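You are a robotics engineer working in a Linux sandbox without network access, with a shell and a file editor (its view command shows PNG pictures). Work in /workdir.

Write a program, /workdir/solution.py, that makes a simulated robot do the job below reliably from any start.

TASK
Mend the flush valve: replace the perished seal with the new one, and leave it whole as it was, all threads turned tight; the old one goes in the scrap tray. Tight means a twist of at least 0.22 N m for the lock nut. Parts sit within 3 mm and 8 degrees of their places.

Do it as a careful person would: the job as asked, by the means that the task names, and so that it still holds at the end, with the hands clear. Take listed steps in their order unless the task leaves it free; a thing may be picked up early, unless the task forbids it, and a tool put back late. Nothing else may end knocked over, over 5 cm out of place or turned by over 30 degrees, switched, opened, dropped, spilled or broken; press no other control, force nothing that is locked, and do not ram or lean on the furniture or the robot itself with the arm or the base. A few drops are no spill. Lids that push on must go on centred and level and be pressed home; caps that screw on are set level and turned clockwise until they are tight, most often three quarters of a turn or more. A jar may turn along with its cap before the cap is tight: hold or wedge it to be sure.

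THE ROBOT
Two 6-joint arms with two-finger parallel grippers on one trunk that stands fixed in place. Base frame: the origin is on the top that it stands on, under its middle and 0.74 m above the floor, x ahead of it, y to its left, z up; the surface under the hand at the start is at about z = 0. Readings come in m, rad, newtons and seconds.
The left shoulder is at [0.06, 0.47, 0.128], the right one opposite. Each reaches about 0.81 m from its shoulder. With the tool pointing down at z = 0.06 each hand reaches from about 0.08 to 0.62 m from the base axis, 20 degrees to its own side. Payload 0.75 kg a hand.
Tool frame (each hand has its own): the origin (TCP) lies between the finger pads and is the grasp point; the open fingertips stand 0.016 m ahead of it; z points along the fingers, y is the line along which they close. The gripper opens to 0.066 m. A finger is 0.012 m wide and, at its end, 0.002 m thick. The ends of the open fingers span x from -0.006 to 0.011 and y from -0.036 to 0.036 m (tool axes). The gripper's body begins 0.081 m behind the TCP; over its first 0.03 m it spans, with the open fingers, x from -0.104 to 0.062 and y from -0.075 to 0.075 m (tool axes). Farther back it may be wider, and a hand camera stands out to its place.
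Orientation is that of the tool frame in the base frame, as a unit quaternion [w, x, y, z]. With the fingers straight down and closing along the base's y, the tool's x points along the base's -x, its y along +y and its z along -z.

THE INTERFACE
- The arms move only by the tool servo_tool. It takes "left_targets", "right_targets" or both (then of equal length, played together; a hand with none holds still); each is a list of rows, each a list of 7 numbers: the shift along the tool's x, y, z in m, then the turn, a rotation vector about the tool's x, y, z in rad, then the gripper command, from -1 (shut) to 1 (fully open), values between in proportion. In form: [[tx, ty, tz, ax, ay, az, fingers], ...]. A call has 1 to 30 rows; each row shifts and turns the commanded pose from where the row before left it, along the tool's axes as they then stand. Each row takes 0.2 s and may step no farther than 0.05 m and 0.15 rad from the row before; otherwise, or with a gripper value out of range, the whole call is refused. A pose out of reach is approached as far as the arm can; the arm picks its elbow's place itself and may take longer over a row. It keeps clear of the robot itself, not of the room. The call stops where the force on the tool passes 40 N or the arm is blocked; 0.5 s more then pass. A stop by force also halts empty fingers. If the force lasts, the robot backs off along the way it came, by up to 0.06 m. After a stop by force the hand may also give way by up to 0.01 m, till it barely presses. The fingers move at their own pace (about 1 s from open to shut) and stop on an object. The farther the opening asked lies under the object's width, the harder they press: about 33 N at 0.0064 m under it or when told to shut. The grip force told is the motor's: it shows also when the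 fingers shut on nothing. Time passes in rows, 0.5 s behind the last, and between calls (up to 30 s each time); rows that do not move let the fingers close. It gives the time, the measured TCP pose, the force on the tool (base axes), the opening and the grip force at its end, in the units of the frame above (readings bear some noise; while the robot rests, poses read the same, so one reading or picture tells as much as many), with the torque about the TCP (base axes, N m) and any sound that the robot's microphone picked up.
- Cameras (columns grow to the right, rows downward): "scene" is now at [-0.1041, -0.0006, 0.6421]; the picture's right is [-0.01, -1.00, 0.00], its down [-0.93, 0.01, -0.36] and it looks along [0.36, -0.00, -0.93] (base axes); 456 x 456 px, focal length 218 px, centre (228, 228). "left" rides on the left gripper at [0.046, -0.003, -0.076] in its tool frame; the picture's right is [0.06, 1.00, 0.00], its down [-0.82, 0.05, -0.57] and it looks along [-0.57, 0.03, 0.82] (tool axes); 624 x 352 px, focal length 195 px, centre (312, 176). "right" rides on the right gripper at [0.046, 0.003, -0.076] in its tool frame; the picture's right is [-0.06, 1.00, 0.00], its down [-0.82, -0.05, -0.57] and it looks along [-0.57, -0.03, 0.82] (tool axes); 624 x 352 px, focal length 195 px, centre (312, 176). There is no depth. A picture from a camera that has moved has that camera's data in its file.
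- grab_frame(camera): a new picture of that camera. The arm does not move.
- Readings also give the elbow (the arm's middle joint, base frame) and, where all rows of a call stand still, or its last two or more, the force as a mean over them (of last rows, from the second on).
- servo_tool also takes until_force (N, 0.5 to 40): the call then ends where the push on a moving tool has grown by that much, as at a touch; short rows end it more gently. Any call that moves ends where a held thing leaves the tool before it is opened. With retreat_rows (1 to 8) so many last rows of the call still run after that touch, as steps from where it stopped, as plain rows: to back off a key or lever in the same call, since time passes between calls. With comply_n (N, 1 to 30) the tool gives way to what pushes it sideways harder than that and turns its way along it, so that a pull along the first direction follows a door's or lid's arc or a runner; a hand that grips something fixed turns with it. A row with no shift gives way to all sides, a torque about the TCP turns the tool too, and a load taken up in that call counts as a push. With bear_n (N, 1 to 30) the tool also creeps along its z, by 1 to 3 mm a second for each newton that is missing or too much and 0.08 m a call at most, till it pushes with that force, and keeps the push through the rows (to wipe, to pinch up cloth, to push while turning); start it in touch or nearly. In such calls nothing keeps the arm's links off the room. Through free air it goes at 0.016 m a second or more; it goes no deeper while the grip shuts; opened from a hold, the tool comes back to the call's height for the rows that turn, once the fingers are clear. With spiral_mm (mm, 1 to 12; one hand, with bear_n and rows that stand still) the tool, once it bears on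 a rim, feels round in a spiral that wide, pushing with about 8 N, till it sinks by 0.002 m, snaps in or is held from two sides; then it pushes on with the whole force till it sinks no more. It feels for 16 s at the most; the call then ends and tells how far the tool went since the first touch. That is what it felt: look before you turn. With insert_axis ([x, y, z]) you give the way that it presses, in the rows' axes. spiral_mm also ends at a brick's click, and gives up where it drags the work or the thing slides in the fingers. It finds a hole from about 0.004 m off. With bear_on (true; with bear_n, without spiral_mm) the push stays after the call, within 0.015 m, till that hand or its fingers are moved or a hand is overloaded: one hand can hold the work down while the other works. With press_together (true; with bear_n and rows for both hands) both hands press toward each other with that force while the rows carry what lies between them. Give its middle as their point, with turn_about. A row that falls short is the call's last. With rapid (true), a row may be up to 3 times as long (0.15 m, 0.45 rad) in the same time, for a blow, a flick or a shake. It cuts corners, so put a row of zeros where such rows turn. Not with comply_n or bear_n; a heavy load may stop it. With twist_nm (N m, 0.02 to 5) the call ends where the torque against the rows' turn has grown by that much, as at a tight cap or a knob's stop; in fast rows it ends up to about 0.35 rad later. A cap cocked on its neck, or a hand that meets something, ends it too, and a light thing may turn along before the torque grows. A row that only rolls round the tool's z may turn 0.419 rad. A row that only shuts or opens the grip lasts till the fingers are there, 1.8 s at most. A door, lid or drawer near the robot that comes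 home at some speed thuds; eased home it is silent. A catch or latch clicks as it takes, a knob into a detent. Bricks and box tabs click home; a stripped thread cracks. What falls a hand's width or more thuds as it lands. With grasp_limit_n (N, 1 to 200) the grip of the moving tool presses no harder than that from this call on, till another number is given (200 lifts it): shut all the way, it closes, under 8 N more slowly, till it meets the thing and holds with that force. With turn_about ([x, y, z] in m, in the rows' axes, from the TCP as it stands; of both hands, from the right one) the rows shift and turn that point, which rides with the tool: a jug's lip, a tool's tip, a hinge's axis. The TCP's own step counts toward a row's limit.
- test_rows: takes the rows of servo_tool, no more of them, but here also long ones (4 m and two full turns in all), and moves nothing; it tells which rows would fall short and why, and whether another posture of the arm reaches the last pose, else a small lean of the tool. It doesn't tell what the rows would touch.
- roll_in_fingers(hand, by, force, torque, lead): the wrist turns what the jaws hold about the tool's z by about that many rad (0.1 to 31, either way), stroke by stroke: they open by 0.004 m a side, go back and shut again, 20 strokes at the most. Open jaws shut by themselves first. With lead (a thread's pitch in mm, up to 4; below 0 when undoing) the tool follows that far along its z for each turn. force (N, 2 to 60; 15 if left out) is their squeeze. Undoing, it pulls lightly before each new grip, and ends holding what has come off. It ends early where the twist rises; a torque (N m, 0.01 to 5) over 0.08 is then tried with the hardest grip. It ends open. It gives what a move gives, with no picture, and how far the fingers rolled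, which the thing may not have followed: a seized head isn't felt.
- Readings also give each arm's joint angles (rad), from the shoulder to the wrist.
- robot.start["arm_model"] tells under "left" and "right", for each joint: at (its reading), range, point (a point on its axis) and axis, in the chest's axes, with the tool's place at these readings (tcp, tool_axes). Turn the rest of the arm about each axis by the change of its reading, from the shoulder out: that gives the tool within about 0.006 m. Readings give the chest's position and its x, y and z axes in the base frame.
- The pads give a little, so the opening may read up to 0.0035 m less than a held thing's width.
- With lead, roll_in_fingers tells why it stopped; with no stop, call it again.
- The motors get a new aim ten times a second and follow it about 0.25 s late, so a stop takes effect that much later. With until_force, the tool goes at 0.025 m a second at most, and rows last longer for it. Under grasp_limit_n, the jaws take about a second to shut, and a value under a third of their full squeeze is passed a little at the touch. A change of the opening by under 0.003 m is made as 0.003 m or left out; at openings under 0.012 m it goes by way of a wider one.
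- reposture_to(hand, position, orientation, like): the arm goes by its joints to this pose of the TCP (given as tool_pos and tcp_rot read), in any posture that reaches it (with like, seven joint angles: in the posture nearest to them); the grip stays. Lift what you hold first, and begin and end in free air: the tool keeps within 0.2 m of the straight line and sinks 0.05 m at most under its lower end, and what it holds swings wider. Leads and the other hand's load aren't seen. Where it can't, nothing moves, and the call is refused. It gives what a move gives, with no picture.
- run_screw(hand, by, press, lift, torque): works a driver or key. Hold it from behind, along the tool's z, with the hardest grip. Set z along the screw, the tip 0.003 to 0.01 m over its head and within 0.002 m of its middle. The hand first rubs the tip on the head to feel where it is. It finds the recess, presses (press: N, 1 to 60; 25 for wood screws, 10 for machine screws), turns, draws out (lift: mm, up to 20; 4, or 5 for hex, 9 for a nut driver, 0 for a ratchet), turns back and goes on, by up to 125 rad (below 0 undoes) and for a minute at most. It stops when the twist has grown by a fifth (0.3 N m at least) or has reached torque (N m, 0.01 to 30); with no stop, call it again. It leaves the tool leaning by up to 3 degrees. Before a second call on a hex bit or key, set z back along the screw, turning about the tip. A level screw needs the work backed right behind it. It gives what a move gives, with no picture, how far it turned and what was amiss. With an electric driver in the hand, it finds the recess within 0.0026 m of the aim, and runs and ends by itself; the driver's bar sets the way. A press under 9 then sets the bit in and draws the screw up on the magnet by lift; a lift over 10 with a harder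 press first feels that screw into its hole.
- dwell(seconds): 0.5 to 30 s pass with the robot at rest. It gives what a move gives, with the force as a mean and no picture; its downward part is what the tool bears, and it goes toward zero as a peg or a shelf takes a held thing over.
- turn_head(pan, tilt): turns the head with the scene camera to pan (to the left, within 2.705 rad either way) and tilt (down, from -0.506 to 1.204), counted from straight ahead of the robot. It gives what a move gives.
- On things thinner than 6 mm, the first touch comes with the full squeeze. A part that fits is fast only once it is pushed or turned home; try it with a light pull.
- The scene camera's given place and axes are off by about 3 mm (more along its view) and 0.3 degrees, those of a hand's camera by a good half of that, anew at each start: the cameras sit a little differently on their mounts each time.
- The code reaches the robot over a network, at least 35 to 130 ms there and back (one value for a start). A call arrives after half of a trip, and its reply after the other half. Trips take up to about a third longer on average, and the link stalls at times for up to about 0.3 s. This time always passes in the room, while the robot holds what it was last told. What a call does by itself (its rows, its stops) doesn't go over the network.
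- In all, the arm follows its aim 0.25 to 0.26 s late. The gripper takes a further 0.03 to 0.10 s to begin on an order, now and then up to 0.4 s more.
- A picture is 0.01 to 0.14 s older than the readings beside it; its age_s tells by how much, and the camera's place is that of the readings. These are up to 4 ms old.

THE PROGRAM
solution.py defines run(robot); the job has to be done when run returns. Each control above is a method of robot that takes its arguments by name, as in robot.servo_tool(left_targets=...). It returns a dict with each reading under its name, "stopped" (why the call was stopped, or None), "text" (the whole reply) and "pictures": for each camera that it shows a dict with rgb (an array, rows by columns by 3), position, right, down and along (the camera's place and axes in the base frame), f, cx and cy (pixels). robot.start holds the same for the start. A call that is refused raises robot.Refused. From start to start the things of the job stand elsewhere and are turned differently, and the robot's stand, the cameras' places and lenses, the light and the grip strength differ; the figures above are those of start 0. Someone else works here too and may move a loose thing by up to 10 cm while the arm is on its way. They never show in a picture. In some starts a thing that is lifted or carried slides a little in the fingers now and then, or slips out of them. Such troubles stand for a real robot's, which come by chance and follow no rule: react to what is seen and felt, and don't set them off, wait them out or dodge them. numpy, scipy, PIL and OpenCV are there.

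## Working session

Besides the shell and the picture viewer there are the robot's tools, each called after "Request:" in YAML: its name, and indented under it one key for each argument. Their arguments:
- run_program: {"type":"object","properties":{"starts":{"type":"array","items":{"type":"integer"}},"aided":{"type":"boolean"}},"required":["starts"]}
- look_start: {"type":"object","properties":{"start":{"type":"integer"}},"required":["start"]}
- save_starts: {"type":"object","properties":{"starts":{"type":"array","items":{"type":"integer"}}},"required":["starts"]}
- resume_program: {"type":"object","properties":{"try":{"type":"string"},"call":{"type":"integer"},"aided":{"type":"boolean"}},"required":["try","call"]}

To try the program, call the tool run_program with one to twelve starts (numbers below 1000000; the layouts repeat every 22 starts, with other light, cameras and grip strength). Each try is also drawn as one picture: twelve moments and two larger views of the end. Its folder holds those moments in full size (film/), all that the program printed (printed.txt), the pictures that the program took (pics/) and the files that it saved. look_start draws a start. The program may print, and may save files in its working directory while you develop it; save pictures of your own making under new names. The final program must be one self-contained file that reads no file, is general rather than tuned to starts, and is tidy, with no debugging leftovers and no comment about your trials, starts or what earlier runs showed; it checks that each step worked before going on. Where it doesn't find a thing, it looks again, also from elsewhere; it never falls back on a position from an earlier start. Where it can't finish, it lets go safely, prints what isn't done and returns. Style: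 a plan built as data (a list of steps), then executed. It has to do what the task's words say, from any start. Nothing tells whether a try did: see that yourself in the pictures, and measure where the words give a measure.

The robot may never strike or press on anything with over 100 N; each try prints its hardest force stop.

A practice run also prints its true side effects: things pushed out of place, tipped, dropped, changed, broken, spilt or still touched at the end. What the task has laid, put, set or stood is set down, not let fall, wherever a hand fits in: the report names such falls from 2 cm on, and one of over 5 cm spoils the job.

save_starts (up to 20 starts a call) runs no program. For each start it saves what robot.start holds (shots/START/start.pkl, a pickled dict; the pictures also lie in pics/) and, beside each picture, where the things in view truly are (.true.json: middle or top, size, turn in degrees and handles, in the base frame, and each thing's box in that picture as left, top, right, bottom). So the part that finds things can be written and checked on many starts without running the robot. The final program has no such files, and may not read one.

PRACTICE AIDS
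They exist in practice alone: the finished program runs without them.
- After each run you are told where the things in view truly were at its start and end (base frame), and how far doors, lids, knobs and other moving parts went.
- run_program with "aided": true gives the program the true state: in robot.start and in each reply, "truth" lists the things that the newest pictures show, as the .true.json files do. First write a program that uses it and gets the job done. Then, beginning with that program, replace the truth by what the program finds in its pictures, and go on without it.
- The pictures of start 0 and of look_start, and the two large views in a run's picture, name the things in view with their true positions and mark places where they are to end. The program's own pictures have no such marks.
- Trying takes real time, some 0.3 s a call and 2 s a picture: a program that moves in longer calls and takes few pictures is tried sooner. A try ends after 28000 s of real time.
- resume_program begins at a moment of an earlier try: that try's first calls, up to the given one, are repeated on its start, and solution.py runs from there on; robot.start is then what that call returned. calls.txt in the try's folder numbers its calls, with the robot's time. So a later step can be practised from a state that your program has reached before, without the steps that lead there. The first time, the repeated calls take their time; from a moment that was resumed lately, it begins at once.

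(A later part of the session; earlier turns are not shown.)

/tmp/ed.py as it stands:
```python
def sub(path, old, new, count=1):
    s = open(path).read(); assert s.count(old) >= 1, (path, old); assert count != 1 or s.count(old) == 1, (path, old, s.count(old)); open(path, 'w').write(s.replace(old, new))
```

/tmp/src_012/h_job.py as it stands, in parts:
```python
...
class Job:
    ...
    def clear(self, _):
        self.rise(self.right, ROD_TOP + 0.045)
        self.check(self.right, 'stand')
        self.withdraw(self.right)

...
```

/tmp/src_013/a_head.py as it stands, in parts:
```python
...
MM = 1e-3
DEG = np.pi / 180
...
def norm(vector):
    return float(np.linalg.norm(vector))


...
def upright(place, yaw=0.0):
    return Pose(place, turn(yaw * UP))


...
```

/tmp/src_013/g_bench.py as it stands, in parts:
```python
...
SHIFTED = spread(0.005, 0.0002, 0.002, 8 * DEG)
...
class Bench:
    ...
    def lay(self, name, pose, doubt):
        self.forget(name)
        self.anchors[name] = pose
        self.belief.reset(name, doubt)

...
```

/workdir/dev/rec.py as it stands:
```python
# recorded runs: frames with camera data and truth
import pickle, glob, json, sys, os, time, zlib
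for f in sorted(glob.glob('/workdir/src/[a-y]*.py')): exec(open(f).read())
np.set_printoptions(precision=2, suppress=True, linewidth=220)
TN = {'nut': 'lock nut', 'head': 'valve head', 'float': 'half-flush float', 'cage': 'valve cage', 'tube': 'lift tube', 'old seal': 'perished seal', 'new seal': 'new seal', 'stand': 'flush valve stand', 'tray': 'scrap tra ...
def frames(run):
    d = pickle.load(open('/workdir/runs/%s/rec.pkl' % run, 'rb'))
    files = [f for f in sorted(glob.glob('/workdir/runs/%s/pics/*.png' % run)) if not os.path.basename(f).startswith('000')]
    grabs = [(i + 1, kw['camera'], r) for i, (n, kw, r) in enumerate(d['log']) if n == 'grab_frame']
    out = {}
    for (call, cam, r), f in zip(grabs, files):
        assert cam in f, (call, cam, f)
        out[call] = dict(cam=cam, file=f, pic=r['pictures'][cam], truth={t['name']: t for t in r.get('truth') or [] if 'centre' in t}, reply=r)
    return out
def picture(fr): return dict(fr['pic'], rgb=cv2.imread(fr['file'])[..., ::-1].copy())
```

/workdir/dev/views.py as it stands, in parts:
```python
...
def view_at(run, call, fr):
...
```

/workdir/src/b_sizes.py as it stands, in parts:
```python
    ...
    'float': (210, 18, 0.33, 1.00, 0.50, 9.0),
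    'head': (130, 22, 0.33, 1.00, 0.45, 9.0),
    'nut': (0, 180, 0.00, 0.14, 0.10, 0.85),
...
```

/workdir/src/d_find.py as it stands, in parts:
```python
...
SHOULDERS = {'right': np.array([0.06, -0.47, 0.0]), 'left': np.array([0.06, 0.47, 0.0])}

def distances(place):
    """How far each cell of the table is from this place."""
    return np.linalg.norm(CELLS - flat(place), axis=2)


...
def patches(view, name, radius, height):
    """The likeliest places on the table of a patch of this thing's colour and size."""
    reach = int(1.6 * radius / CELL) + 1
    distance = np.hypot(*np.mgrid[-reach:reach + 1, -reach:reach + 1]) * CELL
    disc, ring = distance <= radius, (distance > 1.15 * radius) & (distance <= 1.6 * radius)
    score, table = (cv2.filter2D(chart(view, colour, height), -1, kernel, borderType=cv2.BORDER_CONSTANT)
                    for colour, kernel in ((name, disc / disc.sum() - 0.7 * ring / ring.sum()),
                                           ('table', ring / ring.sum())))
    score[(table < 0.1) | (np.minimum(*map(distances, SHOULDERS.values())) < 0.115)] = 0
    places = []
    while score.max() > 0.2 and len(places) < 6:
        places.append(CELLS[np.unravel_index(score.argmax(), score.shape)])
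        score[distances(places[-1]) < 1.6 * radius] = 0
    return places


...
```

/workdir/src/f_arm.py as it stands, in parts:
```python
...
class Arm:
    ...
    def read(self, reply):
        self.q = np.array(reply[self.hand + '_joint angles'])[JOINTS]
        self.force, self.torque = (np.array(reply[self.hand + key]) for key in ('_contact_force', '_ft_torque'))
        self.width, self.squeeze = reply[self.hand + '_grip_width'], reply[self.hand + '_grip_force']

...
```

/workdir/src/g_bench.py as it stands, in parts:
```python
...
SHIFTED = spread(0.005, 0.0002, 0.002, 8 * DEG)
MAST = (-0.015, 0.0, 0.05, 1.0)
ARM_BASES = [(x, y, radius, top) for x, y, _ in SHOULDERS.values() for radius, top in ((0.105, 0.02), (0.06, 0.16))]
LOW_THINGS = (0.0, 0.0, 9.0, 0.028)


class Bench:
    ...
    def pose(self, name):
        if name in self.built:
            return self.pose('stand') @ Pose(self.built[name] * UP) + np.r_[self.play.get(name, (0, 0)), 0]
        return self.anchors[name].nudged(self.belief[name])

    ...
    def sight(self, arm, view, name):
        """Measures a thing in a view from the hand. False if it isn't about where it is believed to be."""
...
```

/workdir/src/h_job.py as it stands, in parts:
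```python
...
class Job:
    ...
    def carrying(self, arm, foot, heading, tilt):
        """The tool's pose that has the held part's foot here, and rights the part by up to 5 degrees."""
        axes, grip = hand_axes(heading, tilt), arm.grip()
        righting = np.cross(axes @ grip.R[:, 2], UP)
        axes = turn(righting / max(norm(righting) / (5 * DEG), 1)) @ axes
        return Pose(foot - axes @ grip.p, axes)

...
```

```bash
cd /workdir; export OMP_NUM_THREADS=1 OPENBLAS_NUM_THREADS=1; cat > /tmp/e4.py <<'E'
exec(open('/tmp/ed.py').read())
A, J, S, B, D = 'src/f_arm.py', 'src/h_job.py', 'src/b_sizes.py', 'src/g_bench.py', 'src/d_find.py'
sub(S, "(130, 22, 0.33, 1.00, 0.45, 9.0)", "(130, 18, 0.25, 1.00, 0.45, 9.0)")
sub(D, "(np.minimum(*map(distances, SHOULDERS.values())) < 0.115)] = 0", "(distances(MAST) < 0.06) | (np.minimum(*map(distances, SHOULDERS.values())) < 0.115)] = 0")
sub(D, "\n\n\ndef distances", "\nMAST = (-0.015, 0.0, 0.05, 1.0)\n\n\ndef distances")
sub(B, "MAST = (-0.015, 0.0, 0.05, 1.0)\n", "")
E
python3 /tmp/e4.py; python3 dev/tsearch.py '013_start1*' > /tmp/o1 & python3 dev/tsearch.py '013_start[2-9]*' > /tmp/o2; wait; grep -h "WRONG\|right\|left" /tmp/o1 /tmp/o2; cat dev/ts.py; python3 dev/ts.py | tail -15
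```

```text
013_start14 177 scene nut WRONG [ 177. -293.    0.] [ 181.5  -339.29    0.  ]
013_start15 232 scene nut WRONG [ 177. -289.    0.] [ 165.29 -172.59    0.  ]
013_start16 196 scene nut WRONG [ 183. -290.    0.] [ 157.96 -182.09    0.  ]
[(('cage', True, 'miss'), 1), (('cage', True, 'ok'), 4), (('float', True, 'miss'), 4), (('float', True, 'ok'), 1), (('head', False, 'ok'), 3), (('head', True, 'miss'), 4), (('head', True, 'ok'), 3), (('new seal', False, 'ok'), 3), (('new seal', True, 'ok'), 7), (('nut', False, 'ok'), 1), (('nut', True, 'WRONG'), 3), (('nut', True, 'ok'), 3), (('tube', True, 'miss'), 1), (('tube', True, 'ok'), 4)]
013_start2 184 scene nut WRONG [ 175. -295.    0.] [ 362.42 -207.67    0.  ]
013_start2 229 right tube miss [ 299. -436.    0.] 
013_start2 241 right head miss [ 252. -287.    0.] 
013_start2 267 right new seal miss [144.  75.  24.] 
013_start2 269 right head miss [ 252. -287.    0.] 
013_start5 198 scene nut WRONG [ 183. -286.    0.] [ 168.23 -175.15    0.  ]
013_start6 201 scene nut WRONG [ 173. -294.    0.] [ 162.35 -176.93    0.  ]
013_start8 187 scene nut WRONG [ 173. -293.    0.] [ 366.74 -205.5     0.  ]
013_start9 184 scene nut WRONG [ 181. -289.    0.] [ 193.14 -255.86    0.  ]
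[(('cage', False, 'ok'), 4), (('cage', True, 'miss'), 4), (('cage', True, 'ok'), 19), (('float', False, 'ok'), 8), (('float', True, 'miss'), 6), (('float', True, 'ok'), 17), (('head', False, 'miss'), 2), (('head', False, 'ok'), 5), (('head', True, 'miss'), 6), (('head', True, 'ok'), 17), (('new seal', False, 'miss'), 1), (('new seal', False, 'ok'), 3), (('new seal', True, 'ok'), 20), (('nut', False, 'ok'), 7), (('nut', True, 'WRONG'), 5), (('nut', True, 'miss'), 1), (('nut', True, 'ok'), 17), (('old seal', False, 'ok'), 2), (('old seal', True, 'ok'), 9), (('tube', False, 'miss'), 1), (('tube', False, 'ok'), 6), (('tube', True, 'miss'), 5), (('tube', True, 'ok'), 18)]
# scene search on the saved starts
import pickle, glob, json, sys, os, time
for f in sorted(glob.glob('/workdir/src/[a-g]*.py')): exec(open(f).read())
np.set_printoptions(precision=1, suppress=True, linewidth=220)
ALL = []
_f = Fit.__init__
def f2(s, *a): _f(s, *a); ALL.append(s)
Fit.__init__ = f2
for s in [int(x) for x in sys.argv[1].split(',')] if len(sys.argv) > 1 else sorted(int(x) for x in os.listdir('/workdir/shots') if x.isdigit()):
    st = pickle.load(open('/workdir/shots/%d/start.pkl' % s, 'rb')); p = st['pictures']['scene']; v = View(p, camera_pose(p))
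    T = {t['name']: t for t in json.load(open('/workdir/shots/%d/pics/000_scene.true.json' % s))['things']}
    b = Bench(Belief()); out = []
    for name, tn in (('stand', 'flush valve stand'), ('new seal', 'new seal'), ('tray', 'scrap tray')):
        ALL.clear(); ok = b.search(v, name); t = T.get(tn) or (dict(T['lock nut'], yaw=90) if name == 'stand' else None)
        if t is None: out.append('%s hidden %s' % (name, ok)); continue
        c = np.array(t.get('centre', t.get('top')))
        if not ok: out.append('%s FAIL %.2f' % (name, max([f.overall for f in ALL] + [0]))); continue
        P = b.pose(name); dy = (P.yaw() / DEG - t['yaw'] + (90 if name == 'stand' else 0) + 90) % 180 - 90
        near = [f for f in ALL if norm(flat(f.pose.p - P.p)) < .02]; same = lambda f: abs(np.sin(f.pose.yaw() - P.yaw())) < .5
        a, o = max([f for f in near if same(f)], key=lambda f: f.sharpness), max([f for f in near if not same(f)] or [None], key=lambda f: f.sharpness if f else 0)
        out.append('%s e%s ov%.2f sh%.2f' % (name, (P.p - c)[:2] * 1e3, a.overall, a.sharpness) + (' z%.0f' % (P.p[2] * 1e3) if name == 'new seal' else ' dy%.0f other %s' % (dy, o and '%.2f %.2f' % (o.overall, o.sharpness))))
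    print(s, *out, sep=' | ')
25 | stand e[-4.2  0.4] ov0.98 sh0.86 dy-0 other 0.87 0.74 | new seal e[-6.   0.2] ov1.00 sh0.98 z24 | tray e[-6.8  1.5] ov0.99 sh0.99 dy0 other 0.71 0.49
26 | stand e[-3.1 -2.9] ov0.97 sh0.73 dy0 other 0.86 0.63 | new seal e[-4.2 -2.8] ov0.98 sh0.86 z24 | tray e[-5.8 -3.6] ov0.99 sh0.96 dy-1 other 0.51 0.44
27 | stand e[ 6.2 -5.4] ov0.99 sh0.75 dy-0 other 0.87 0.65 | new seal e[ 4.5 -3.7] ov0.98 sh0.83 z24 | tray e[ 1.2 -6.6] ov1.00 sh0.98 dy1 other 0.51 0.26
28 | stand e[-1.1  1.4] ov0.97 sh0.76 dy1 other 0.85 0.65 | new seal e[-4.5  2.5] ov0.98 sh0.83 z24 | tray e[-7.2  1.5] ov1.00 sh0.98 dy1 other 0.73 0.48
29 | stand e[-2.2  2.3] ov0.98 sh0.87 dy0 other 0.85 0.73 | new seal e[-1.9  4.1] ov1.00 sh0.99 z24 | tray e[-5.5  6.7] ov1.00 sh1.00 dy1 other 0.72 0.49
30 | stand e[ 2.4 -5.7] ov0.97 sh0.79 dy-0 other 0.84 0.67 | new seal e[ 3.  -4.6] ov1.00 sh1.00 z24 | tray e[-0.3 -3.8] ov1.00 sh1.00 dy-0 other 0.55 0.47
31 | stand e[2.7 2.4] ov0.98 sh0.81 dy-0 other 0.85 0.67 | new seal e[2.5 3.2] ov1.00 sh0.92 z24 | tray e[-0.1  3.6] ov1.00 sh1.00 dy0 other 0.67 0.49
32 | stand e[ 3.3 -1.2] ov0.99 sh0.84 dy-0 other 0.89 0.74 | new seal e[0.3 0.3] ov0.98 sh0.91 z24 | tray e[-1.3  1. ] ov1.00 sh1.00 dy-0 other 0.47 0.42
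33 | stand e[2.1 1.2] ov0.98 sh0.74 dy-0 other 0.87 0.64 | new seal e[1.5 3.3] ov1.00 sh0.83 z24 | tray e[-0.6  2.7] ov1.00 sh0.99 dy0 other 0.62 0.45
34 | stand e[ 7.3 -1.3] ov0.99 sh0.80 dy-0 other 0.90 0.72 | new seal e[ 0.8 -0.2] ov1.00 sh0.94 z24 | tray e[-0.2 -1.8] ov1.00 sh1.00 dy1 other 0.72 0.49
35 | stand e[-1.2 -3.7] ov0.99 sh0.86 dy0 other 0.88 0.76 | new seal e[-5.3 -1. ] ov0.99 sh0.93 z24 | tray e[-8.1 -2.3] ov1.00 sh1.00 dy0 other 0.77 0.48
36 | stand e[ 0.7 -5.1] ov0.98 sh0.81 dy-0 other 0.88 0.70 | new seal e[-0.9 -3.6] ov1.00 sh0.93 z24 | tray e[-2.2 -3.8] ov1.00 sh1.00 dy0 other 0.67 0.47
37 | stand e[7.3 0.4] ov0.96 sh0.77 dy-0 other 0.82 0.64 | new seal e[5.1 2.4] ov1.00 sh0.89 z24 | tray e[2.8 1.3] ov1.00 sh0.99 dy1 other 0.51 0.46
38 | stand e[ 6.3 -1.6] ov0.98 sh0.80 dy0 other 0.85 0.66 | new seal e[2.7 0.2] ov1.00 sh0.93 z24 | tray e[ 0.7 -1.5] ov1.00 sh0.99 dy0 other 0.45 0.38
39 | stand e[1.9 2. ] ov0.98 sh0.84 dy0 other 0.88 0.73 | new seal e[-2.   3.5] ov1.00 sh0.96 z24 | tray e[-3.5  2.7] ov1.00 sh0.99 dy-0 other 0.63 0.48
```

```bash
cd /workdir; export OMP_NUM_THREADS=1 OPENBLAS_NUM_THREADS=1; python3 dev/ts.py $(seq -s, 0 24) | cut -c1-190 > /tmp/o1 & grep -n "False" runs/013_start*/printed.txt | cut -c1-190 | head -70; wait; cat /tmp/o1
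```

```text
runs/013_start14/printed.txt:314:[303 -1s]   sight head False ov0.63 sh0.24 su0 n101 moved [0. 0. 0.] [ 258.8 -283.    -0. ] y27 t0.1 T(254 -285 0 y121 t0)
runs/013_start14/printed.txt:317:[305 -1s]   sight head False ov0.62 sh0.26 su0 n101 moved [0. 0. 0.] [ 258.6 -283.2    0. ] y1 t0.0 T(254 -285 0 y121 t0)
runs/013_start14/printed.txt:318:[305 -1s]   search head False  T(254 -285 0 y121 t0)
runs/013_start15/printed.txt:11:[5 -1s]   sight stand False ov0.29 sh0.18 su5 n537 moved [0. 0. 0.] [  37.8 -149.2    0. ] y0 t0.0 T(35 -150 0 y90 t0)
runs/013_start15/printed.txt:12:[5 -1s]   search stand False  T(35 -150 0 y90 t0)
runs/013_start15/printed.txt:16:[11 -1s]   sight stand False ov0.39 sh0.21 su4 n550 moved [0. 0. 0.] [  38.1 -149.4    0. ] y-0 t0.0 T(35 -150 0 y90 t0)
runs/013_start15/printed.txt:17:[11 -1s]   search stand False  T(35 -150 0 y90 t0)
runs/013_start15/printed.txt:21:[17 -1s]   sight stand False ov0.38 sh0.26 su12 n530 moved [0. 0. 0.] [  38.  -149.4    0. ] y-0 t0.0 T(35 -150 0 y90 t0)
runs/013_start15/printed.txt:22:[17 -1s]   search stand False  T(35 -150 0 y90 t0)
runs/013_start15/printed.txt:26:[23 -1s]   sight stand False ov0.33 sh0.25 su9 n531 moved [0. 0. 0.] [  38.  -149.4    0. ] y-0 t0.0 T(35 -150 0 y90 t0)
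runs/013_start15/printed.txt:376:[375 -1s]   sight stand False ov0.00 sh0.00 su9 n0 moved [0. 0. 0.] [  29.1 -151.2   -0.6] y-0 t0.3 T(36 -151 0 y90 t0)
runs/013_start16/printed.txt:338:[331 -1s]   sight head False ov0.62 sh0.26 su1 n101 moved [0. 0. 0.] [ 254.9 -279.8   -0.2] y27 t0.1 T(258 -283 0 y116 t0)
runs/013_start16/printed.txt:339:[331 -1s]   search head False  T(258 -283 0 y116 t0)
runs/013_start2/printed.txt:208:[214 -1s]   sight old seal False ov0.64 sh0.16 su0 n104 moved [0. 0. 0.] [274.2 -30.6   0. ] y-30 t0.1 T(274 -34 0 y59 t0)
runs/013_start2/printed.txt:213:[220 -1s]   search old seal False  T(274 -34 0 y59 t0)
runs/013_start2/printed.txt:214:[222 -1s]   search old seal False  T(274 -34 0 y59 t0)
runs/013_start2/printed.txt:215:[224 -1s]   search old seal False  T(274 -34 0 y59 t0)
runs/013_start2/printed.txt:219:[229 -1s]   sight old seal False ov0.14 sh0.10 su0 n92 moved [0. 0. 0.] [ 137.7 -436.7    0. ] y-0 t0.0 T(274 -34 0 y59 t0)
runs/013_start2/printed.txt:220:[229 -1s]   search old seal False  T(274 -34 0 y59 t0)
runs/013_start2/printed.txt:222:[232 -1s]   search old seal False  T(274 -34 0 y59 t0)
runs/013_start2/printed.txt:223:[234 -1s]   search old seal False  T(274 -34 0 y59 t0)
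runs/013_start2/printed.txt:224:[236 -1s]   search old seal False  T(274 -34 0 y59 t0)
runs/013_start2/printed.txt:226:[239 -1s]   search old seal False  T(274 -34 0 y59 t0)
runs/013_start2/printed.txt:244:[260 -1s]   search old seal False  T(260 -27 0 y64 t0)
runs/013_start2/printed.txt:245:[262 -1s]   search old seal False  T(260 -27 0 y64 t0)
runs/013_start2/printed.txt:246:[264 -1s]   search old seal False  T(260 -27 0 y64 t0)
runs/013_start2/printed.txt:248:[267 -1s]   search old seal False  T(260 -27 0 y64 t0)
runs/013_start8/printed.txt:265:[257 -1s]   sight tube False ov0.00 sh0.00 su0 n160 moved [0. 0. 0.] [ 290.2 -430.     0. ] y-6 t0.0 T(205 -458 0 y81 t0)
runs/013_start8/printed.txt:266:[257 -1s]   search tube False  T(205 -458 0 y81 t0)
runs/013_start8/printed.txt:268:[260 -1s]   search tube False  T(205 -458 0 y81 t0)
runs/013_start8/printed.txt:269:[262 -1s]   search tube False  T(205 -458 0 y81 t0)
runs/013_start8/printed.txt:270:[264 -1s]   search tube False  T(205 -458 0 y81 t0)
0 | stand e[ 0.8 -0.6] ov0.97 sh0.80 dy-0 other 0.84 0.68 | new seal e[-0.5  0.9] ov0.97 sh0.91 z24 | tray e[-3.8  1.4] ov1.00 sh1.00 dy-0 other 0.62 0.44
1 | stand e[-4.5  2.3] ov0.98 sh0.82 dy-0 other 0.85 0.70 | new seal e[-4.2  4.1] ov1.00 sh0.97 z24 | tray e[-5.4  4.6] ov1.00 sh1.00 dy0 other 0.73 0.52
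2 | stand e[ 0.3 -7.8] ov0.97 sh0.84 dy-0 other 0.86 0.71 | new seal e[-0.8 -6. ] ov1.00 sh0.97 z24 | tray e[-0.9 -8. ] ov0.99 sh0.98 dy-0 other 0.45 0.43
3 | stand e[ 2.6 -2.4] ov0.98 sh0.78 dy-0 other 0.87 0.68 | new seal e[-1.3 -1.2] ov1.00 sh0.89 z24 | tray e[-2.8 -1. ] ov1.00 sh0.99 dy1 other 0.43 0.28
4 | stand e[ 2.5 -0. ] ov0.98 sh0.84 dy-0 other 0.85 0.71 | new seal e[1.1 0.9] ov0.99 sh0.98 z24 | tray e[1.4 1.1] ov1.00 sh1.00 dy0 other 0.57 0.35
5 | stand e[ 6.7 -5.9] ov0.99 sh0.87 dy0 other 0.87 0.74 | new seal e[ 3.4 -5.2] ov1.00 sh0.99 z24 | tray e[ 1.9 -5.4] ov1.00 sh1.00 dy1 other 0.63 0.47
6 | stand e[ 1.6 -0.8] ov0.99 sh0.89 dy0 other 0.89 0.75 | new seal e[-0.6  0.9] ov0.99 sh0.98 z24 | tray e[-2.7  1. ] ov1.00 sh1.00 dy0 other 0.50 0.31
7 | stand e[-2.  -2.8] ov0.96 sh0.79 dy-0 other 0.84 0.67 | new seal e[-4.3 -0.7] ov0.99 sh0.86 z24 | tray e[-6.8 -0.8] ov1.00 sh0.99 dy0 other 0.66 0.46
8 | stand e[-2. -3.] ov0.97 sh0.74 dy0 other 0.85 0.64 | new seal e[-3.1 -1.4] ov0.99 sh0.87 z24 | tray e[-6.2 -0.4] ov1.00 sh0.99 dy0 other 0.56 0.42
9 | stand e[-2.7  0.6] ov0.98 sh0.78 dy0 other 0.88 0.68 | new seal e[-3.5  1.7] ov0.97 sh0.91 z24 | tray e[-6.7  2.2] ov1.00 sh1.00 dy1 other 0.73 0.50
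10 | stand e[6.7 1.8] ov0.99 sh0.79 dy0 other 0.90 0.71 | new seal e[-1.3  4.3] ov1.00 sh0.88 z24 | tray e[-1.9  2. ] ov1.00 sh0.99 dy-0 other 0.45 0.43
11 | stand e[ 5.9 -4.3] ov0.98 sh0.87 dy0 other 0.88 0.74 | new seal e[ 0.4 -2.3] ov1.00 sh0.96 z24 | tray e[-1.7 -5.4] ov1.00 sh1.00 dy1 other 0.69 0.50
12 | stand e[4.3 0.4] ov0.98 sh0.69 dy0 other 0.88 0.62 | new seal e[-1.4  0.6] ov1.00 sh0.85 z24 | tray e[-3.8 -4.3] ov1.00 sh0.97 dy1 other 0.41 0.24
13 | stand e[ 2.  -3.1] ov0.98 sh0.78 dy0 other 0.87 0.68 | new seal e[-1.1 -1.4] ov1.00 sh0.88 z24 | tray e[-3.9 -2.2] ov1.00 sh0.99 dy0 other 0.53 0.46
14 | stand e[ 2.  -2.4] ov0.97 sh0.82 dy-0 other 0.84 0.70 | new seal e[-1.3 -0.8] ov1.00 sh0.94 z24 | tray e[-3.1 -3. ] ov1.00 sh0.99 dy1 other 0.85 0.54
15 | stand e[2.8 0.8] ov0.96 sh0.79 dy0 other 0.85 0.68 | new seal e[2.1 2.2] ov0.99 sh0.91 z24 | tray e[-0.3  3.1] ov1.00 sh0.99 dy0 other 0.70 0.48
16 | stand e[ 2.4 -2.6] ov0.96 sh0.77 dy0 other 0.85 0.66 | new seal e[-1.9 -0.5] ov0.99 sh0.85 z24 | tray e[-3.6 -3.2] ov1.00 sh0.99 dy0 other 0.77 0.47
17 | stand e[ 2.  -1.5] ov0.98 sh0.80 dy0 other 0.87 0.71 | new seal e[0.1 0.7] ov0.96 sh0.86 z24 | tray e[-2.6  0.8] ov1.00 sh0.99 dy-0 other 0.88 0.53
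18 | stand e[ 4.3 -3.3] ov0.99 sh0.86 dy-0 other 0.85 0.72 | new seal e[ 5.9 -2.3] ov1.00 sh0.97 z24 | tray e[2.  1.4] ov1.00 sh1.00 dy0 other 0.66 0.49
19 | stand e[ 6.8 -0.9] ov0.99 sh0.84 dy-0 other 0.88 0.73 | new seal e[4.  0.4] ov1.00 sh0.95 z24 | tray e[ 1.6 -0.4] ov1.00 sh1.00 dy-1 other 0.81 0.54
20 | stand e[ 4.7 -2.1] ov0.98 sh0.80 dy0 other 0.86 0.71 | new seal e[ 1.6 -0.4] ov0.99 sh0.91 z24 | tray e[-2.9 -4.8] ov1.00 sh0.98 dy2 other 0.43 0.25
21 | stand e[ 3.8 -2.5] ov0.98 sh0.82 dy-0 other 0.87 0.72 | new seal e[ 4.3 -0.5] ov1.00 sh0.94 z24 | tray e[1.3 1.3] ov1.00 sh0.99 dy0 other 0.65 0.45
22 | stand e[-1. -2.] ov0.95 sh0.76 dy0 other 0.83 0.65 | new seal e[-2.4 -0.3] ov0.97 sh0.89 z24 | tray e[-5.3  0.8] ov1.00 sh1.00 dy-0 other 0.65 0.48
23 | stand e[5.9 1.9] ov0.98 sh0.83 dy0 other 0.87 0.71 | new seal e[2.4 3.3] ov1.00 sh0.97 z24 | tray e[0.8 3.1] ov1.00 sh1.00 dy0 other 0.80 0.54
24 | stand e[-0.4  2.2] ov0.95 sh0.76 dy0 other 0.83 0.66 | new seal e[-1.4  4.4] ov1.00 sh0.85 z24 | tray e[-4.7  3.1] ov0.99 sh0.98 dy1 other 0.76 0.50
```

```bash
cd /workdir; export OMP_NUM_THREADS=1 OPENBLAS_NUM_THREADS=1; cat > /tmp/t.py <<'E'
import sys; sys.argv=['x']
exec(open('/workdir/dev/views.py').read())
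LAST=[]
_w=wide_fit
def wide_fit(*a):
    f=_w(*a); LAST.append(f); return f
for run,c,name,g in [('013_start15',c,'stand',(38,-149.4,0)) for c in (5,11,17,23)]+[('013_start2',c,'old seal',(274.2,-30.6,0)) for c in (210,212,214)]:
    F=frames(run)
    if c not in F: print('no',c); continue
    job,arm,v=view_at(run,c,F[c]); b=job.bench; b.lay(name,upright(np.array(g)*MM),SHIFTED); LAST.clear(); t=time.time()
    ok=b.sight(arm,v,name); print(run,c,ok,[(round(f.overall,2),round(f.sharpness,2),round(f.surprise)) for f in LAST],b.pose(name).p*1e3,b.belief[arm.hand,'offset']*1e3,'%.1fs'%(time.time()-t))
E
python3 /tmp/t.py; sed -n 26,36p runs/013_start15/printed.txt | cut -c1-200;  sed -n 372,380p runs/013_start15/printed.txt | cut -c1-200; grep STEP runs/013_start15/printed.txt | tail -3
```

```text
013_start15 5 True [(np.float64(0.98), np.float32(0.77), 7)] [  34.29 -150.04   -0.03] [ -4.33  -0.7    9.57 -44.43  32.38  -6.78] 1.2s
013_start15 11 True [(np.float64(0.98), np.float32(0.78), 7)] [  34.03 -150.03   -0.04] [ -4.66  -0.8    9.59 -45.94  33.78  -9.63] 1.2s
013_start15 17 True [(np.float64(0.98), np.float32(0.77), 7)] [  33.85 -150.38   -0.03] [ -4.92  -0.31  10.21 -43.53  32.92  -7.79] 1.2s
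013_start15 23 True [(np.float64(0.97), np.float32(0.77), 8)] [  34.07 -150.02   -0.04] [ -4.59  -0.93   9.13 -44.59  34.4   -7.01] 1.2s
013_start2 210 True [] [271.06 -30.56  -0.01] [-12.56  -2.6   12.71  28.93  25.79  -1.3 ] 0.0s
013_start2 212 True [] [271.57 -31.27  -0.01] [-11.78  -2.33  12.5   29.32  21.37  -2.97] 0.0s
013_start2 214 True [] [271.45 -31.45  -0.01] [-12.44  -2.2   12.77  30.34  21.19  -4.88] 0.0s
[23 -1s]   sight stand False ov0.33 sh0.25 su9 n531 moved [0. 0. 0.] [  38.  -149.4    0. ] y-0 t0.0 T(35 -150 0 y90 t0)
[23 -1s]   search stand True [  15.3 -136.1    0. ] y-2 t0.0 T(35 -150 0 y90 t0)
[24 96s]   move [  15.3 -136.1  236. ] miss [ 0.3 -0.5 -0.4] F [ 1.2 -6.3 -3.4] 
[25 -1s]   sight stand True ov0.99 sh0.79 su22 n577 moved [  6.2 -10.2  -2.2] [  24.1 -149.3   -0. ] y-3 t0.1 T(35 -150 0 y90 t0)
[26 97s]   move [  24.2 -149.5  216. ] miss [1.  0.  2.3] F [-1.1  6.4  1.9] 
[27 -1s]   sight stand True ov0.98 sh0.75 su12 n541 moved [1.  0.3 1.1] [  26.8 -150.6   -0. ] y-4 t0.1 T(35 -150 0 y90 t0)
[28 98s]   move [  26.9 -150.8  191. ] miss [ 1.1  1.5 -1.1] F [0.3 0.4 3.5] 
[29 -1s]   sight stand True ov0.96 sh0.73 su2 n520 moved [0.2 0.3 0.2] [  27.4 -150.5   -0. ] y-4 t0.1 T(35 -150 0 y90 t0)
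[31 100s]   move [  27.5 -150.8  191. ] miss [-0.2  0.9  0.3] F [ 0.8  1.3 -2.7] 
[31 100s]   settle 2 calls [ 0.9  1.2 -1.3] -> [-0.2  0.9  0.3] lean [0.9 3.4 5.8]
[33 -1s]   sight stand True ov0.96 sh0.70 su4 n520 moved [-0.3 -0.1 -0.3] [  27.5 -150.6   -0. ] y-4 t0.1 T(35 -150 0 y90 t0)
[373 -1s]   load new seal ov0.82 sh0.75 su0 n90 grip [3.8 0.2 8.1] [26.9 -0.3] [  28.2 -151.1  148.9] y18 t6.8 T(35 -151 144 y102 t8)
[373 -1s]   sight stand True ov1.00 sh0.74 su0 n59 moved [0.1 0.  0.1] [  29.1 -151.2   -0.6] y-0 t0.3 T(36 -151 0 y90 t0)
[374 528s]   move [  35.3 -151.6  193.5] miss [-2.6 -2.3 -0.4] F [ 0.8 -1.4 -3.5] foot 187.8
[375 -1s]   load new seal ov0.99 sh0.97 su1 n89 grip [3.8 0.1 8.1] [27.5 -0.5] [  25.6 -153.6  187.8] y19 t6.5 T(33 -154 184 y103 t7)
[375 -1s]   sight stand False ov0.00 sh0.00 su9 n0 moved [0. 0. 0.] [  29.1 -151.2   -0.6] y-0 t0.3 T(36 -151 0 y90 t0)
[376 530s]   move [  35.3 -151.4  214.7] miss [-2.1  0.2  1.7] F [-0.4  0.8 -4.1] foot 211.1
[377 -1s]   load new seal ov1.00 sh0.98 su0 n90 grip [3.8 0.2 8.1] [27.2 -0.3] [  26.1 -150.8  211.1] y19 t6.5 T(33 -151 206 y103 t8)
[378 532s]   move [ 109.9 -143.3  214.7] miss [-1.3  1.   1.5] F [-2.4 -5.3 -3. ] foot 211.0
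[379 -1s]   load new seal ov0.98 sh0.98 su0 n90 grip [3.8 0.1 8. ] [27.1 -0.4] [ 101.4 -143.   211. ] y22 t0.9 T(109 -143 211 y106 t1)
[500 -1s] STEP 12 put on the float real 2654 offsets [ 19.4   7.2  -3.1 -53.6  40.1 -62.2]
[524 -1s] STEP 13 put on the head real 2745 offsets [ 19.5   7.   -4.5 -53.8  39.7 -62.3]
[545 -1s] STEP 14 screw the nut on tight real 2821 offsets [ 19.4   6.9  -5.  -53.8  39.3 -62.2]
```

```bash
cd /workdir; grep -n "While" runs/013_start*/printed.txt | cut -c1-190; sed -n 268,372p runs/013_start15/printed.txt | cut -c1-170 | awk 'NR<=42 || NR>88'
```

```text
runs/013_start11/printed.txt:247:While trying to put on the new seal: the new seal does not go down the rod.
runs/013_start11/printed.txt:286:While trying to put on the new seal: the new seal does not go down the rod.
runs/013_start15/printed.txt:287:While trying to put on the new seal: the new seal does not go down the rod.
runs/013_start15/printed.txt:324:While trying to put on the new seal: the new seal does not go down the rod.
runs/013_start15/printed.txt:366:While trying to put on the new seal: the new seal does not go down the rod.
runs/013_start15/printed.txt:428:While trying to put on the new seal: the new seal does not go down the rod.
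runs/013_start16/printed.txt:22:While trying to unscrew the nut and take it off: the fingers missed the nut.
runs/013_start2/printed.txt:184:While trying to put the old seal in the scrap tray: something is in the way of the old seal.
runs/013_start2/printed.txt:192:While trying to put the old seal in the scrap tray: something is in the way of the old seal.
runs/013_start2/printed.txt:209:While trying to put the old seal in the scrap tray: the old seal is not where it was.
runs/013_start2/printed.txt:240:While trying to put the old seal in the scrap tray: the fingers missed the old seal.
runs/013_start20/printed.txt:260:While trying to put on the new seal: the new seal does not go down the rod.
runs/013_start20/printed.txt:302:While trying to put on the new seal: the new seal does not go down the rod.
runs/013_start20/printed.txt:345:While trying to put on the new seal: the new seal does not go down the rod.
runs/013_start20/printed.txt:387:While trying to put on the new seal: the new seal does not go down the rod.
runs/013_start20/printed.txt:432:While trying to put on the new seal: the new seal does not go down the rod.
runs/013_start20/printed.txt:438:While trying to put on the new seal: the new seal sticks on the rod.
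runs/013_start6/printed.txt:22:While trying to unscrew the nut and take it off: the fingers missed the nut.
runs/013_start6/printed.txt:494:While trying to screw the nut on tight: the nut does not get tight.
runs/013_start6/printed.txt:509:While trying to screw the nut on tight: the fingers missed the nut.
runs/013_start8/printed.txt:124:While trying to take off the cage: the cage slipped out of the fingers.
runs/013_start8/printed.txt:197:While trying to put the old seal in the scrap tray: something is in the way of the old seal.
runs/013_start8/printed.txt:205:While trying to put the old seal in the scrap tray: something is in the way of the old seal.
[281 407s]   move* [  35.4 -149.7  185.5] miss [0.9 0.3 0.4] F [-0.5  0.9  3. ] foot 180.3
[282 410s] STOPPED stopped in row 8 (right hand): the force on the tool changed by as much as was asked; the commanded pose now lies on the row's line, as far along as th
[282 410s]   move* [  35.6 -149.8  150.3] miss [ 0.9 -0.1 16.7] F [-1.2 -1.6 -2. ] foot 161.6
[283 -1s]   load new seal ov0.79 sh0.73 su4 n91 grip [ 5.1  0.3 10.3] [29.1  1. ] [  25.9 -150.5  162.5] y22 t9.6 T(36 -150 149 y100 t27)
[284 411s]   move* [  38.3 -149.8  159. ] miss [-1.5 -0.7  7.5] F [ 1.  -1.7 15.7] foot 162.0
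[285 413s]   move* [  40.4 -149.5  158.8] miss [-3.9 -0.9  7.9] F [ 1.4 -0.7 17. ] foot 162.4
[286 414s]   move* [  39.9 -148.4  158.6] miss [-3.  -1.4  7.9] F [ 0.4 -2.  16.6] foot 162.5
[287 416s]   move* [  41.3 -150.   158.4] miss [-4.5 -0.2  8. ] F [ 0.1 -1.3 15.7] foot 162.5
[288 417s]   move* [  43.  -148.2  158.3] miss [-6.2 -2.   7.7] F [ 0.2 -2.7 17.5] foot 162.4
[289 419s]   move* [  42.4 -148.5  158. ] miss [-5.1 -1.1  8.3] F [-0.1 -0.9 17.8] foot 162.9
[290 421s]   move* [  46.  -148.3  157.8] miss [-8.7 -1.   7.9] F [-4.  -2.6 15.4] foot 162.6
[291 422s]   move* [  44.1 -146.7  157.5] miss [-6.9 -2.4  8.3] F [-2.1 -5.  16.8] foot 162.8
[292 424s]   move* [  45.9 -149.5  157.3] miss [-8.6  0.1  8.4] F [-3.9  0.2 13.9] foot 163.0
[293 426s]   move* [  47.9 -146.3  157.1] miss [-10.9  -2.9   8.6] F [-4.6 -4.9 14.3] foot 163.2
[294 428s]   move* [  46.  -147.1  156.9] miss [-9.1 -1.3  8.6] F [-2.8 -3.1 16.3] foot 163.2
[295 430s]   move* [  49.9 -147.9  156.6] miss [-10.9  -0.8   8.6] F [-6.5 -0.5 13.8] foot 163.3
[296 432s]   move* [  48.4 -144.7  156.3] miss [-11.   -3.6   8.1] F [-6.4 -7.9 14. ] foot 162.7
[297 433s]   move* [  48.3 -147.3  156. ] miss [-10.9  -0.8   8.3] F [-8.2 -4.6 13.9] foot 163.0
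[298 436s]   move* [  51.6 -145.1  155.7] miss [-12.3  -2.8   9.3] F [-6.5 -2.1 13.2] foot 164.0
While trying to put on the new seal: the new seal does not go down the rod.
[298 436s] RECOVER new seal snapshot 100
[300 438s]   move [  38.6 -147.1  184.3] miss [-1.6  0.1 -1.1] F [ 0.1 -1.6 -4.2] foot 182.3
[301 -1s]   load new seal ov1.00 sh1.00 su5 n90 grip [4.3 0.3 8.2] [27.7  0.6] [  28.2 -149.6  182.6] y39 t30.0 T(36 -149 166 y113 t30)
[301 -1s]   sight stand True ov1.00 sh0.78 su1 n243 moved [ 0.3  0.  -0.5] [  28.8 -150.6   -0.7] y-0 t0.3 T(35 -150 0 y90 t0)
[302 439s]   move [  36.6 -147.8  210. ] miss [-1.  -1.1 -0.5] F [-0.4 -0.3 -4.3] foot 208.8
[303 -1s]   load new seal ov0.99 sh0.99 su6 n90 grip [4.2 0.3 8.3] [27.6  0.6] [  26.7 -151.5  208.8] y39 t30.2 T(36 -151 191 y113 t30)
[304 442s]   move [ 110.  -142.7  214.6] miss [ 0.6 -0.3  0.2] F [ 1.   0.4 -2.7] foot 209.5
[305 -1s]   load new seal ov1.00 sh0.99 su7 n89 grip [4.3 0.3 8.3] [27.2  0.5] [ 102.9 -143.4  209.5] y21 t0.6 T(110 -143 208 y101 t2)
[305 -1s]   sight stand True ov0.99 sh0.69 su4 n264 moved [-0.9  0.2 -0.6] [  28.5 -150.4   -0.7] y-0 t0.3 T(35 -150 0 y90 t0)
[306 444s]   move [  35.1 -149.8  214.7] miss [-1.2  0.1 -1. ] F [2.1 6.3 1.4] foot 208.3
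[307 445s]   move [  35.2 -149.7  197.7] miss [1.7 0.6 0.8] F [-1.   1.   3.3] foot 193.1
[308 -1s]   load new seal ov1.00 sh0.98 su7 n90 grip [4.3 0.2 8.5] [27.5  0.4] [  29.2 -149.6  193. ] y22 t0.5 T(36 -149 191 y101 t2)
[310 446s]   move [  35.2 -149.7  196.8] miss [1.1 0.2 1.1] F [2.7 6.6 1.2] foot 192.4
[312 448s]   move [  35.2 -149.7  196.8] miss [-0.1  0.6 -0.2] F [1.7 2.6 1.6] foot 191.1
[312 448s]   settle 4 calls [1.7 0.6 1.7] -> [-0.1  0.6 -0.2] lean [ 2.2  1.3 -3.2]
[313 450s]   move* [  35.3 -149.8  185.3] miss [ 0.1  1.3 -0.1] F [0.5 0.3 3. ] foot 179.7
[314 452s]   move* [  35.5 -149.8  149.5] miss [ 0.  -0.6  0.4] F [-0.4  0.9  3.6] foot 144.3
[315 454s]   move* [  35.6 -149.8  114.1] miss [0.1 0.7 0.6] F [ 0.5 -0.7  3.9] foot 109.3
[316 456s] STOPPED stopped in row 7 (right hand): the force on the tool changed by as much as was asked; the commanded pose now lies on the row's line, as far along as th
[316 456s]   move* [  35.9 -149.8   79. ] miss [-0.2 -0.2 20.3] F [-0.3  0.8  0.9] foot 93.9
[317 -1s]   load new seal ov0.54 sh0.41 su1 n91 grip [4.3 0.2 8.5] [27.5  0.4] [  27.8 -150.5   93.9] y22 t0.5 T(34 -150 93 y101 t2)
[318 458s]   move* [  35.8 -149.9   91.2] miss [-0.3  0.3  8.6] F [ 2.9 -3.  17.4] foot 94.4
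[359 508s]   move* [  34.9 -151.5   90.5] miss [-0.5  1.6  8.6] F [ 3.4  3.2 22.1] foot 93.7
[360 510s]   move* [  38.2 -151.8   90.5] miss [-3.4  1.5  8.9] F [-1.4  0.5 19.4] foot 94.1
[361 511s]   move* [  35.8 -150.4   90.4] miss [-0.6  0.4  8.4] F [ 1.4 -0.6 19. ] foot 93.5
[362 513s]   move* [  36.9 -153.6   90.4] miss [-2.3  3.2  8.6] F [ 0.7  4.4 17.5] foot 93.7
[363 514s]   move* [  38.6 -150.9   90.4] miss [-3.4  1.1  8.7] F [ 0.   0.5 20.5] foot 93.8
[364 516s]   move* [  35.8 -152.6   90.4] miss [-1.   2.3  8.6] F [ 2.3  5.6 16.8] foot 93.8
[365 517s]   move* [  39.1 -153.9   90.4] miss [-4.1  3.6  8.8] F [ 0.5  5.3 18.9] foot 93.9
[366 519s]   move* [  37.8 -151.5   90.3] miss [-2.7  1.3  8.3] F [ 0.8  0.9 17.1] foot 93.4
[367 520s]   move* [  37.2 -154.9   90.3] miss [-2.5  3.6  8.2] F [ 0.9  6.4 15.2] foot 93.3
[368 522s]   move* [  40.2 -153.1   90.3] miss [-4.6  1.7  8.7] F [-1.  -2.6 18.1] foot 93.8
While trying to put on the new seal: the new seal does not go down the rod.
[368 522s] RECOVER new seal snapshot 102
[370 524s]   move [  35.3 -151.1  118.3] miss [ 0.8 -0.9 -0. ] F [ 1.4  3.4 -7.4] foot 112.9
[371 -1s]   load new seal ov0.74 sh0.67 su3 n89 grip [3.8 0.2 8.2] [27.7 -0.4] [  28.8 -151.4  112.8] y18 t7.2 T(36 -151 108 y102 t8)
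[371 -1s]   sight stand True ov0.96 sh0.71 su3 n112 moved [ 0.8 -0.8  0.7] [  29.1 -151.2   -0.6] y-0 t0.3 T(36 -151 0 y90 t0)
[372 526s]   move [  35.6 -151.7  157.1] miss [-0.2 -0.  -2.9] F [ 0.4  5.9 -7.8] foot 148.7
[373 -1s]   load new seal ov0.82 sh0.75 su0 n90 grip [3.8 0.2 8.1] [26.9 -0.3] [  28.2 -151.1  148.9] y18 t6.8 T(35 -151 144 y102 t8)
```

```bash
cd /workdir; export OMP_NUM_THREADS=1 OPENBLAS_NUM_THREADS=1; cat > /tmp/e5.py <<'E'
exec(open('/tmp/ed.py').read())
A, J, S, B, D = 'src/f_arm.py', 'src/h_job.py', 'src/b_sizes.py', 'src/g_bench.py', 'src/d_find.py'
sub(J, "and rights the part by up to 5 degrees.", "and rights the part if it leans a little.")
sub(J, "max(norm(righting) / (5 * DEG), 1)", "max(norm(righting) / (3 * DEG if tilt else 8 * DEG), 1)")
E
python3 /tmp/e5.py; G="RESULT\|MOCK\|While\|Not done\|Error\|File\|The valve"
(python3 dev/mock.py 1,7 slips="{'tube':[0.01,9,0.1],'nut':[9]*14+[0.12],'new seal':[0.05]}" | grep "$G" > /tmp/o1; python3 dev/mock.py 2 slips="{'cage':[0.25],'float':[9,0.15],'old seal':[0.08]}" | grep "$G" >> /tmp/o1) & python3 dev/mock.py 4,8,9 moves="{'stand':(0.2,0),'new seal':(0.15,0),'tray':(0.2,0),'cage':(0.12,280)}" | grep "$G" > /tmp/o2; wait; cat /tmp/o1 /tmp/o2
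```

```text
MOCK: tube fell 13 mm
While trying to take off the tube: the tube slipped out of the fingers.
MOCK: new seal fell 64 mm
While trying to put on the new seal: the new seal slipped out of the fingers.
MOCK: tube fell 50 mm
While trying to put on the tube: the tube slipped out of the fingers.
While trying to put on the cage: the cage does not go down the rod.
The valve has its new seal and its nut is tight; the old seal is in the scrap tray.
RESULT 1 hard 16 t 613 mast 19@3 table 20@9 things 10@11 cage yaw -1 old seal [-0.6  0.5  3. ]
MOCK: tube fell 13 mm
While trying to take off the tube: the tube slipped out of the fingers.
  File "/tmp/mock_sol_5914.py", line 1598, in run
  File "/tmp/mock_sol_5914.py", line 1504, in run
  File "/tmp/mock_sol_5914.py", line 1578, in carry_out
  File "/tmp/mock_sol_5914.py", line 1494, in carry_out
  File "/tmp/mock_sol_5914.py", line 1352, in take_off
  File "/tmp/mock_sol_5914.py", line 1213, in park
  File "/tmp/mock_sol_5914.py", line 1202, in put_aside
  File "/tmp/mock_sol_5914.py", line 1175, in put
  File "/tmp/mock_sol_5914.py", line 1000, in travel
  File "/tmp/mock_sol_5914.py", line 1548, in g
  File "/tmp/mock_sol_5914.py", line 733, in move
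  File "/tmp/mock_sol_5914.py", line 707, in follow
  File "/tmp/mock_sol_5914.py", line 676, in send
  File "/tmp/mock_sol_5914.py", line 1522, in call
  File "/workdir/dev/mock.py", line 93, in servo_tool
  File "/workdir/dev/mock.py", line 43, in step
    if (aim < ch.range[:, 0]).any() or (aim > ch.range[:, 1]).any(): raise RuntimeError('joint limit %s' % aim)
RuntimeError: joint limit [ 2.3 -0.9  2.1 -0.   1.9  3.1]
RESULT 7 hard 6 t 199 mast 19@3 table 94@3 things 10@6 cage yaw -18 new seal [121.  86. -32.] tube [ -37.  -228.3  116.3] cage [ 284.7 -314.2  -34. ] float [ 244.9 -221.5 -114. ] head [ 253.3 -132.1 -153. ] nut [ 175.6 -133.3 -173. ]
MOCK: cage fell 222 mm
While trying to take off the cage: the cage slipped out of the fingers.
MOCK: old seal fell 85 mm
While trying to put the old seal in the scrap tray: the old seal slipped out of the fingers.
MOCK: float fell 51 mm
While trying to put on the float: the float slipped out of the fingers.
The valve has its new seal and its nut is tight; the old seal is in the scrap tray.
RESULT 2 hard 7 t 598 mast 19@3 table 20@8 things 10@11 cage yaw -63 old seal [-0.2 -0.3  3. ]
MOCK: moved stand
While trying to unscrew the nut and take it off: the stand is not where it was.
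MOCK: moved new seal
MOCK: moved tray
MOCK: moved cage
While trying to put on the cage: the cage is not where it was.
While trying to put on the cage: the cage does not go down the rod.
The valve has its new seal and its nut is tight; the old seal is in the scrap tray.
RESULT 4 hard 17 t 573 mast 40@11 table 22@8 things 11@6 cage yaw 44 old seal [-0.3  0.2  3. ]
MOCK: moved stand
While trying to unscrew the nut and take it off: the stand is not where it was.
MOCK: moved new seal
MOCK: moved tray
MOCK: moved cage
While trying to put on the cage: the cage is not where it was.
The valve has its new seal and its nut is tight; the old seal is in the scrap tray.
RESULT 8 hard 17 t 541 mast 50@3 table 23@8 things 11@6 cage yaw 45 old seal [0.  0.9 3. ]
MOCK: moved stand
While trying to unscrew the nut and take it off: the stand is not where it was.
MOCK: moved new seal
MOCK: moved tray
MOCK: moved cage
While trying to put on the cage: the cage is not where it was.
The valve has its new seal and its nut is tight; the old seal is in the scrap tray.
RESULT 9 hard 6 t 532 mast 41@12 table 21@8 things 10@6 cage yaw 44 old seal [-0.2 -0.3  3. ]
```

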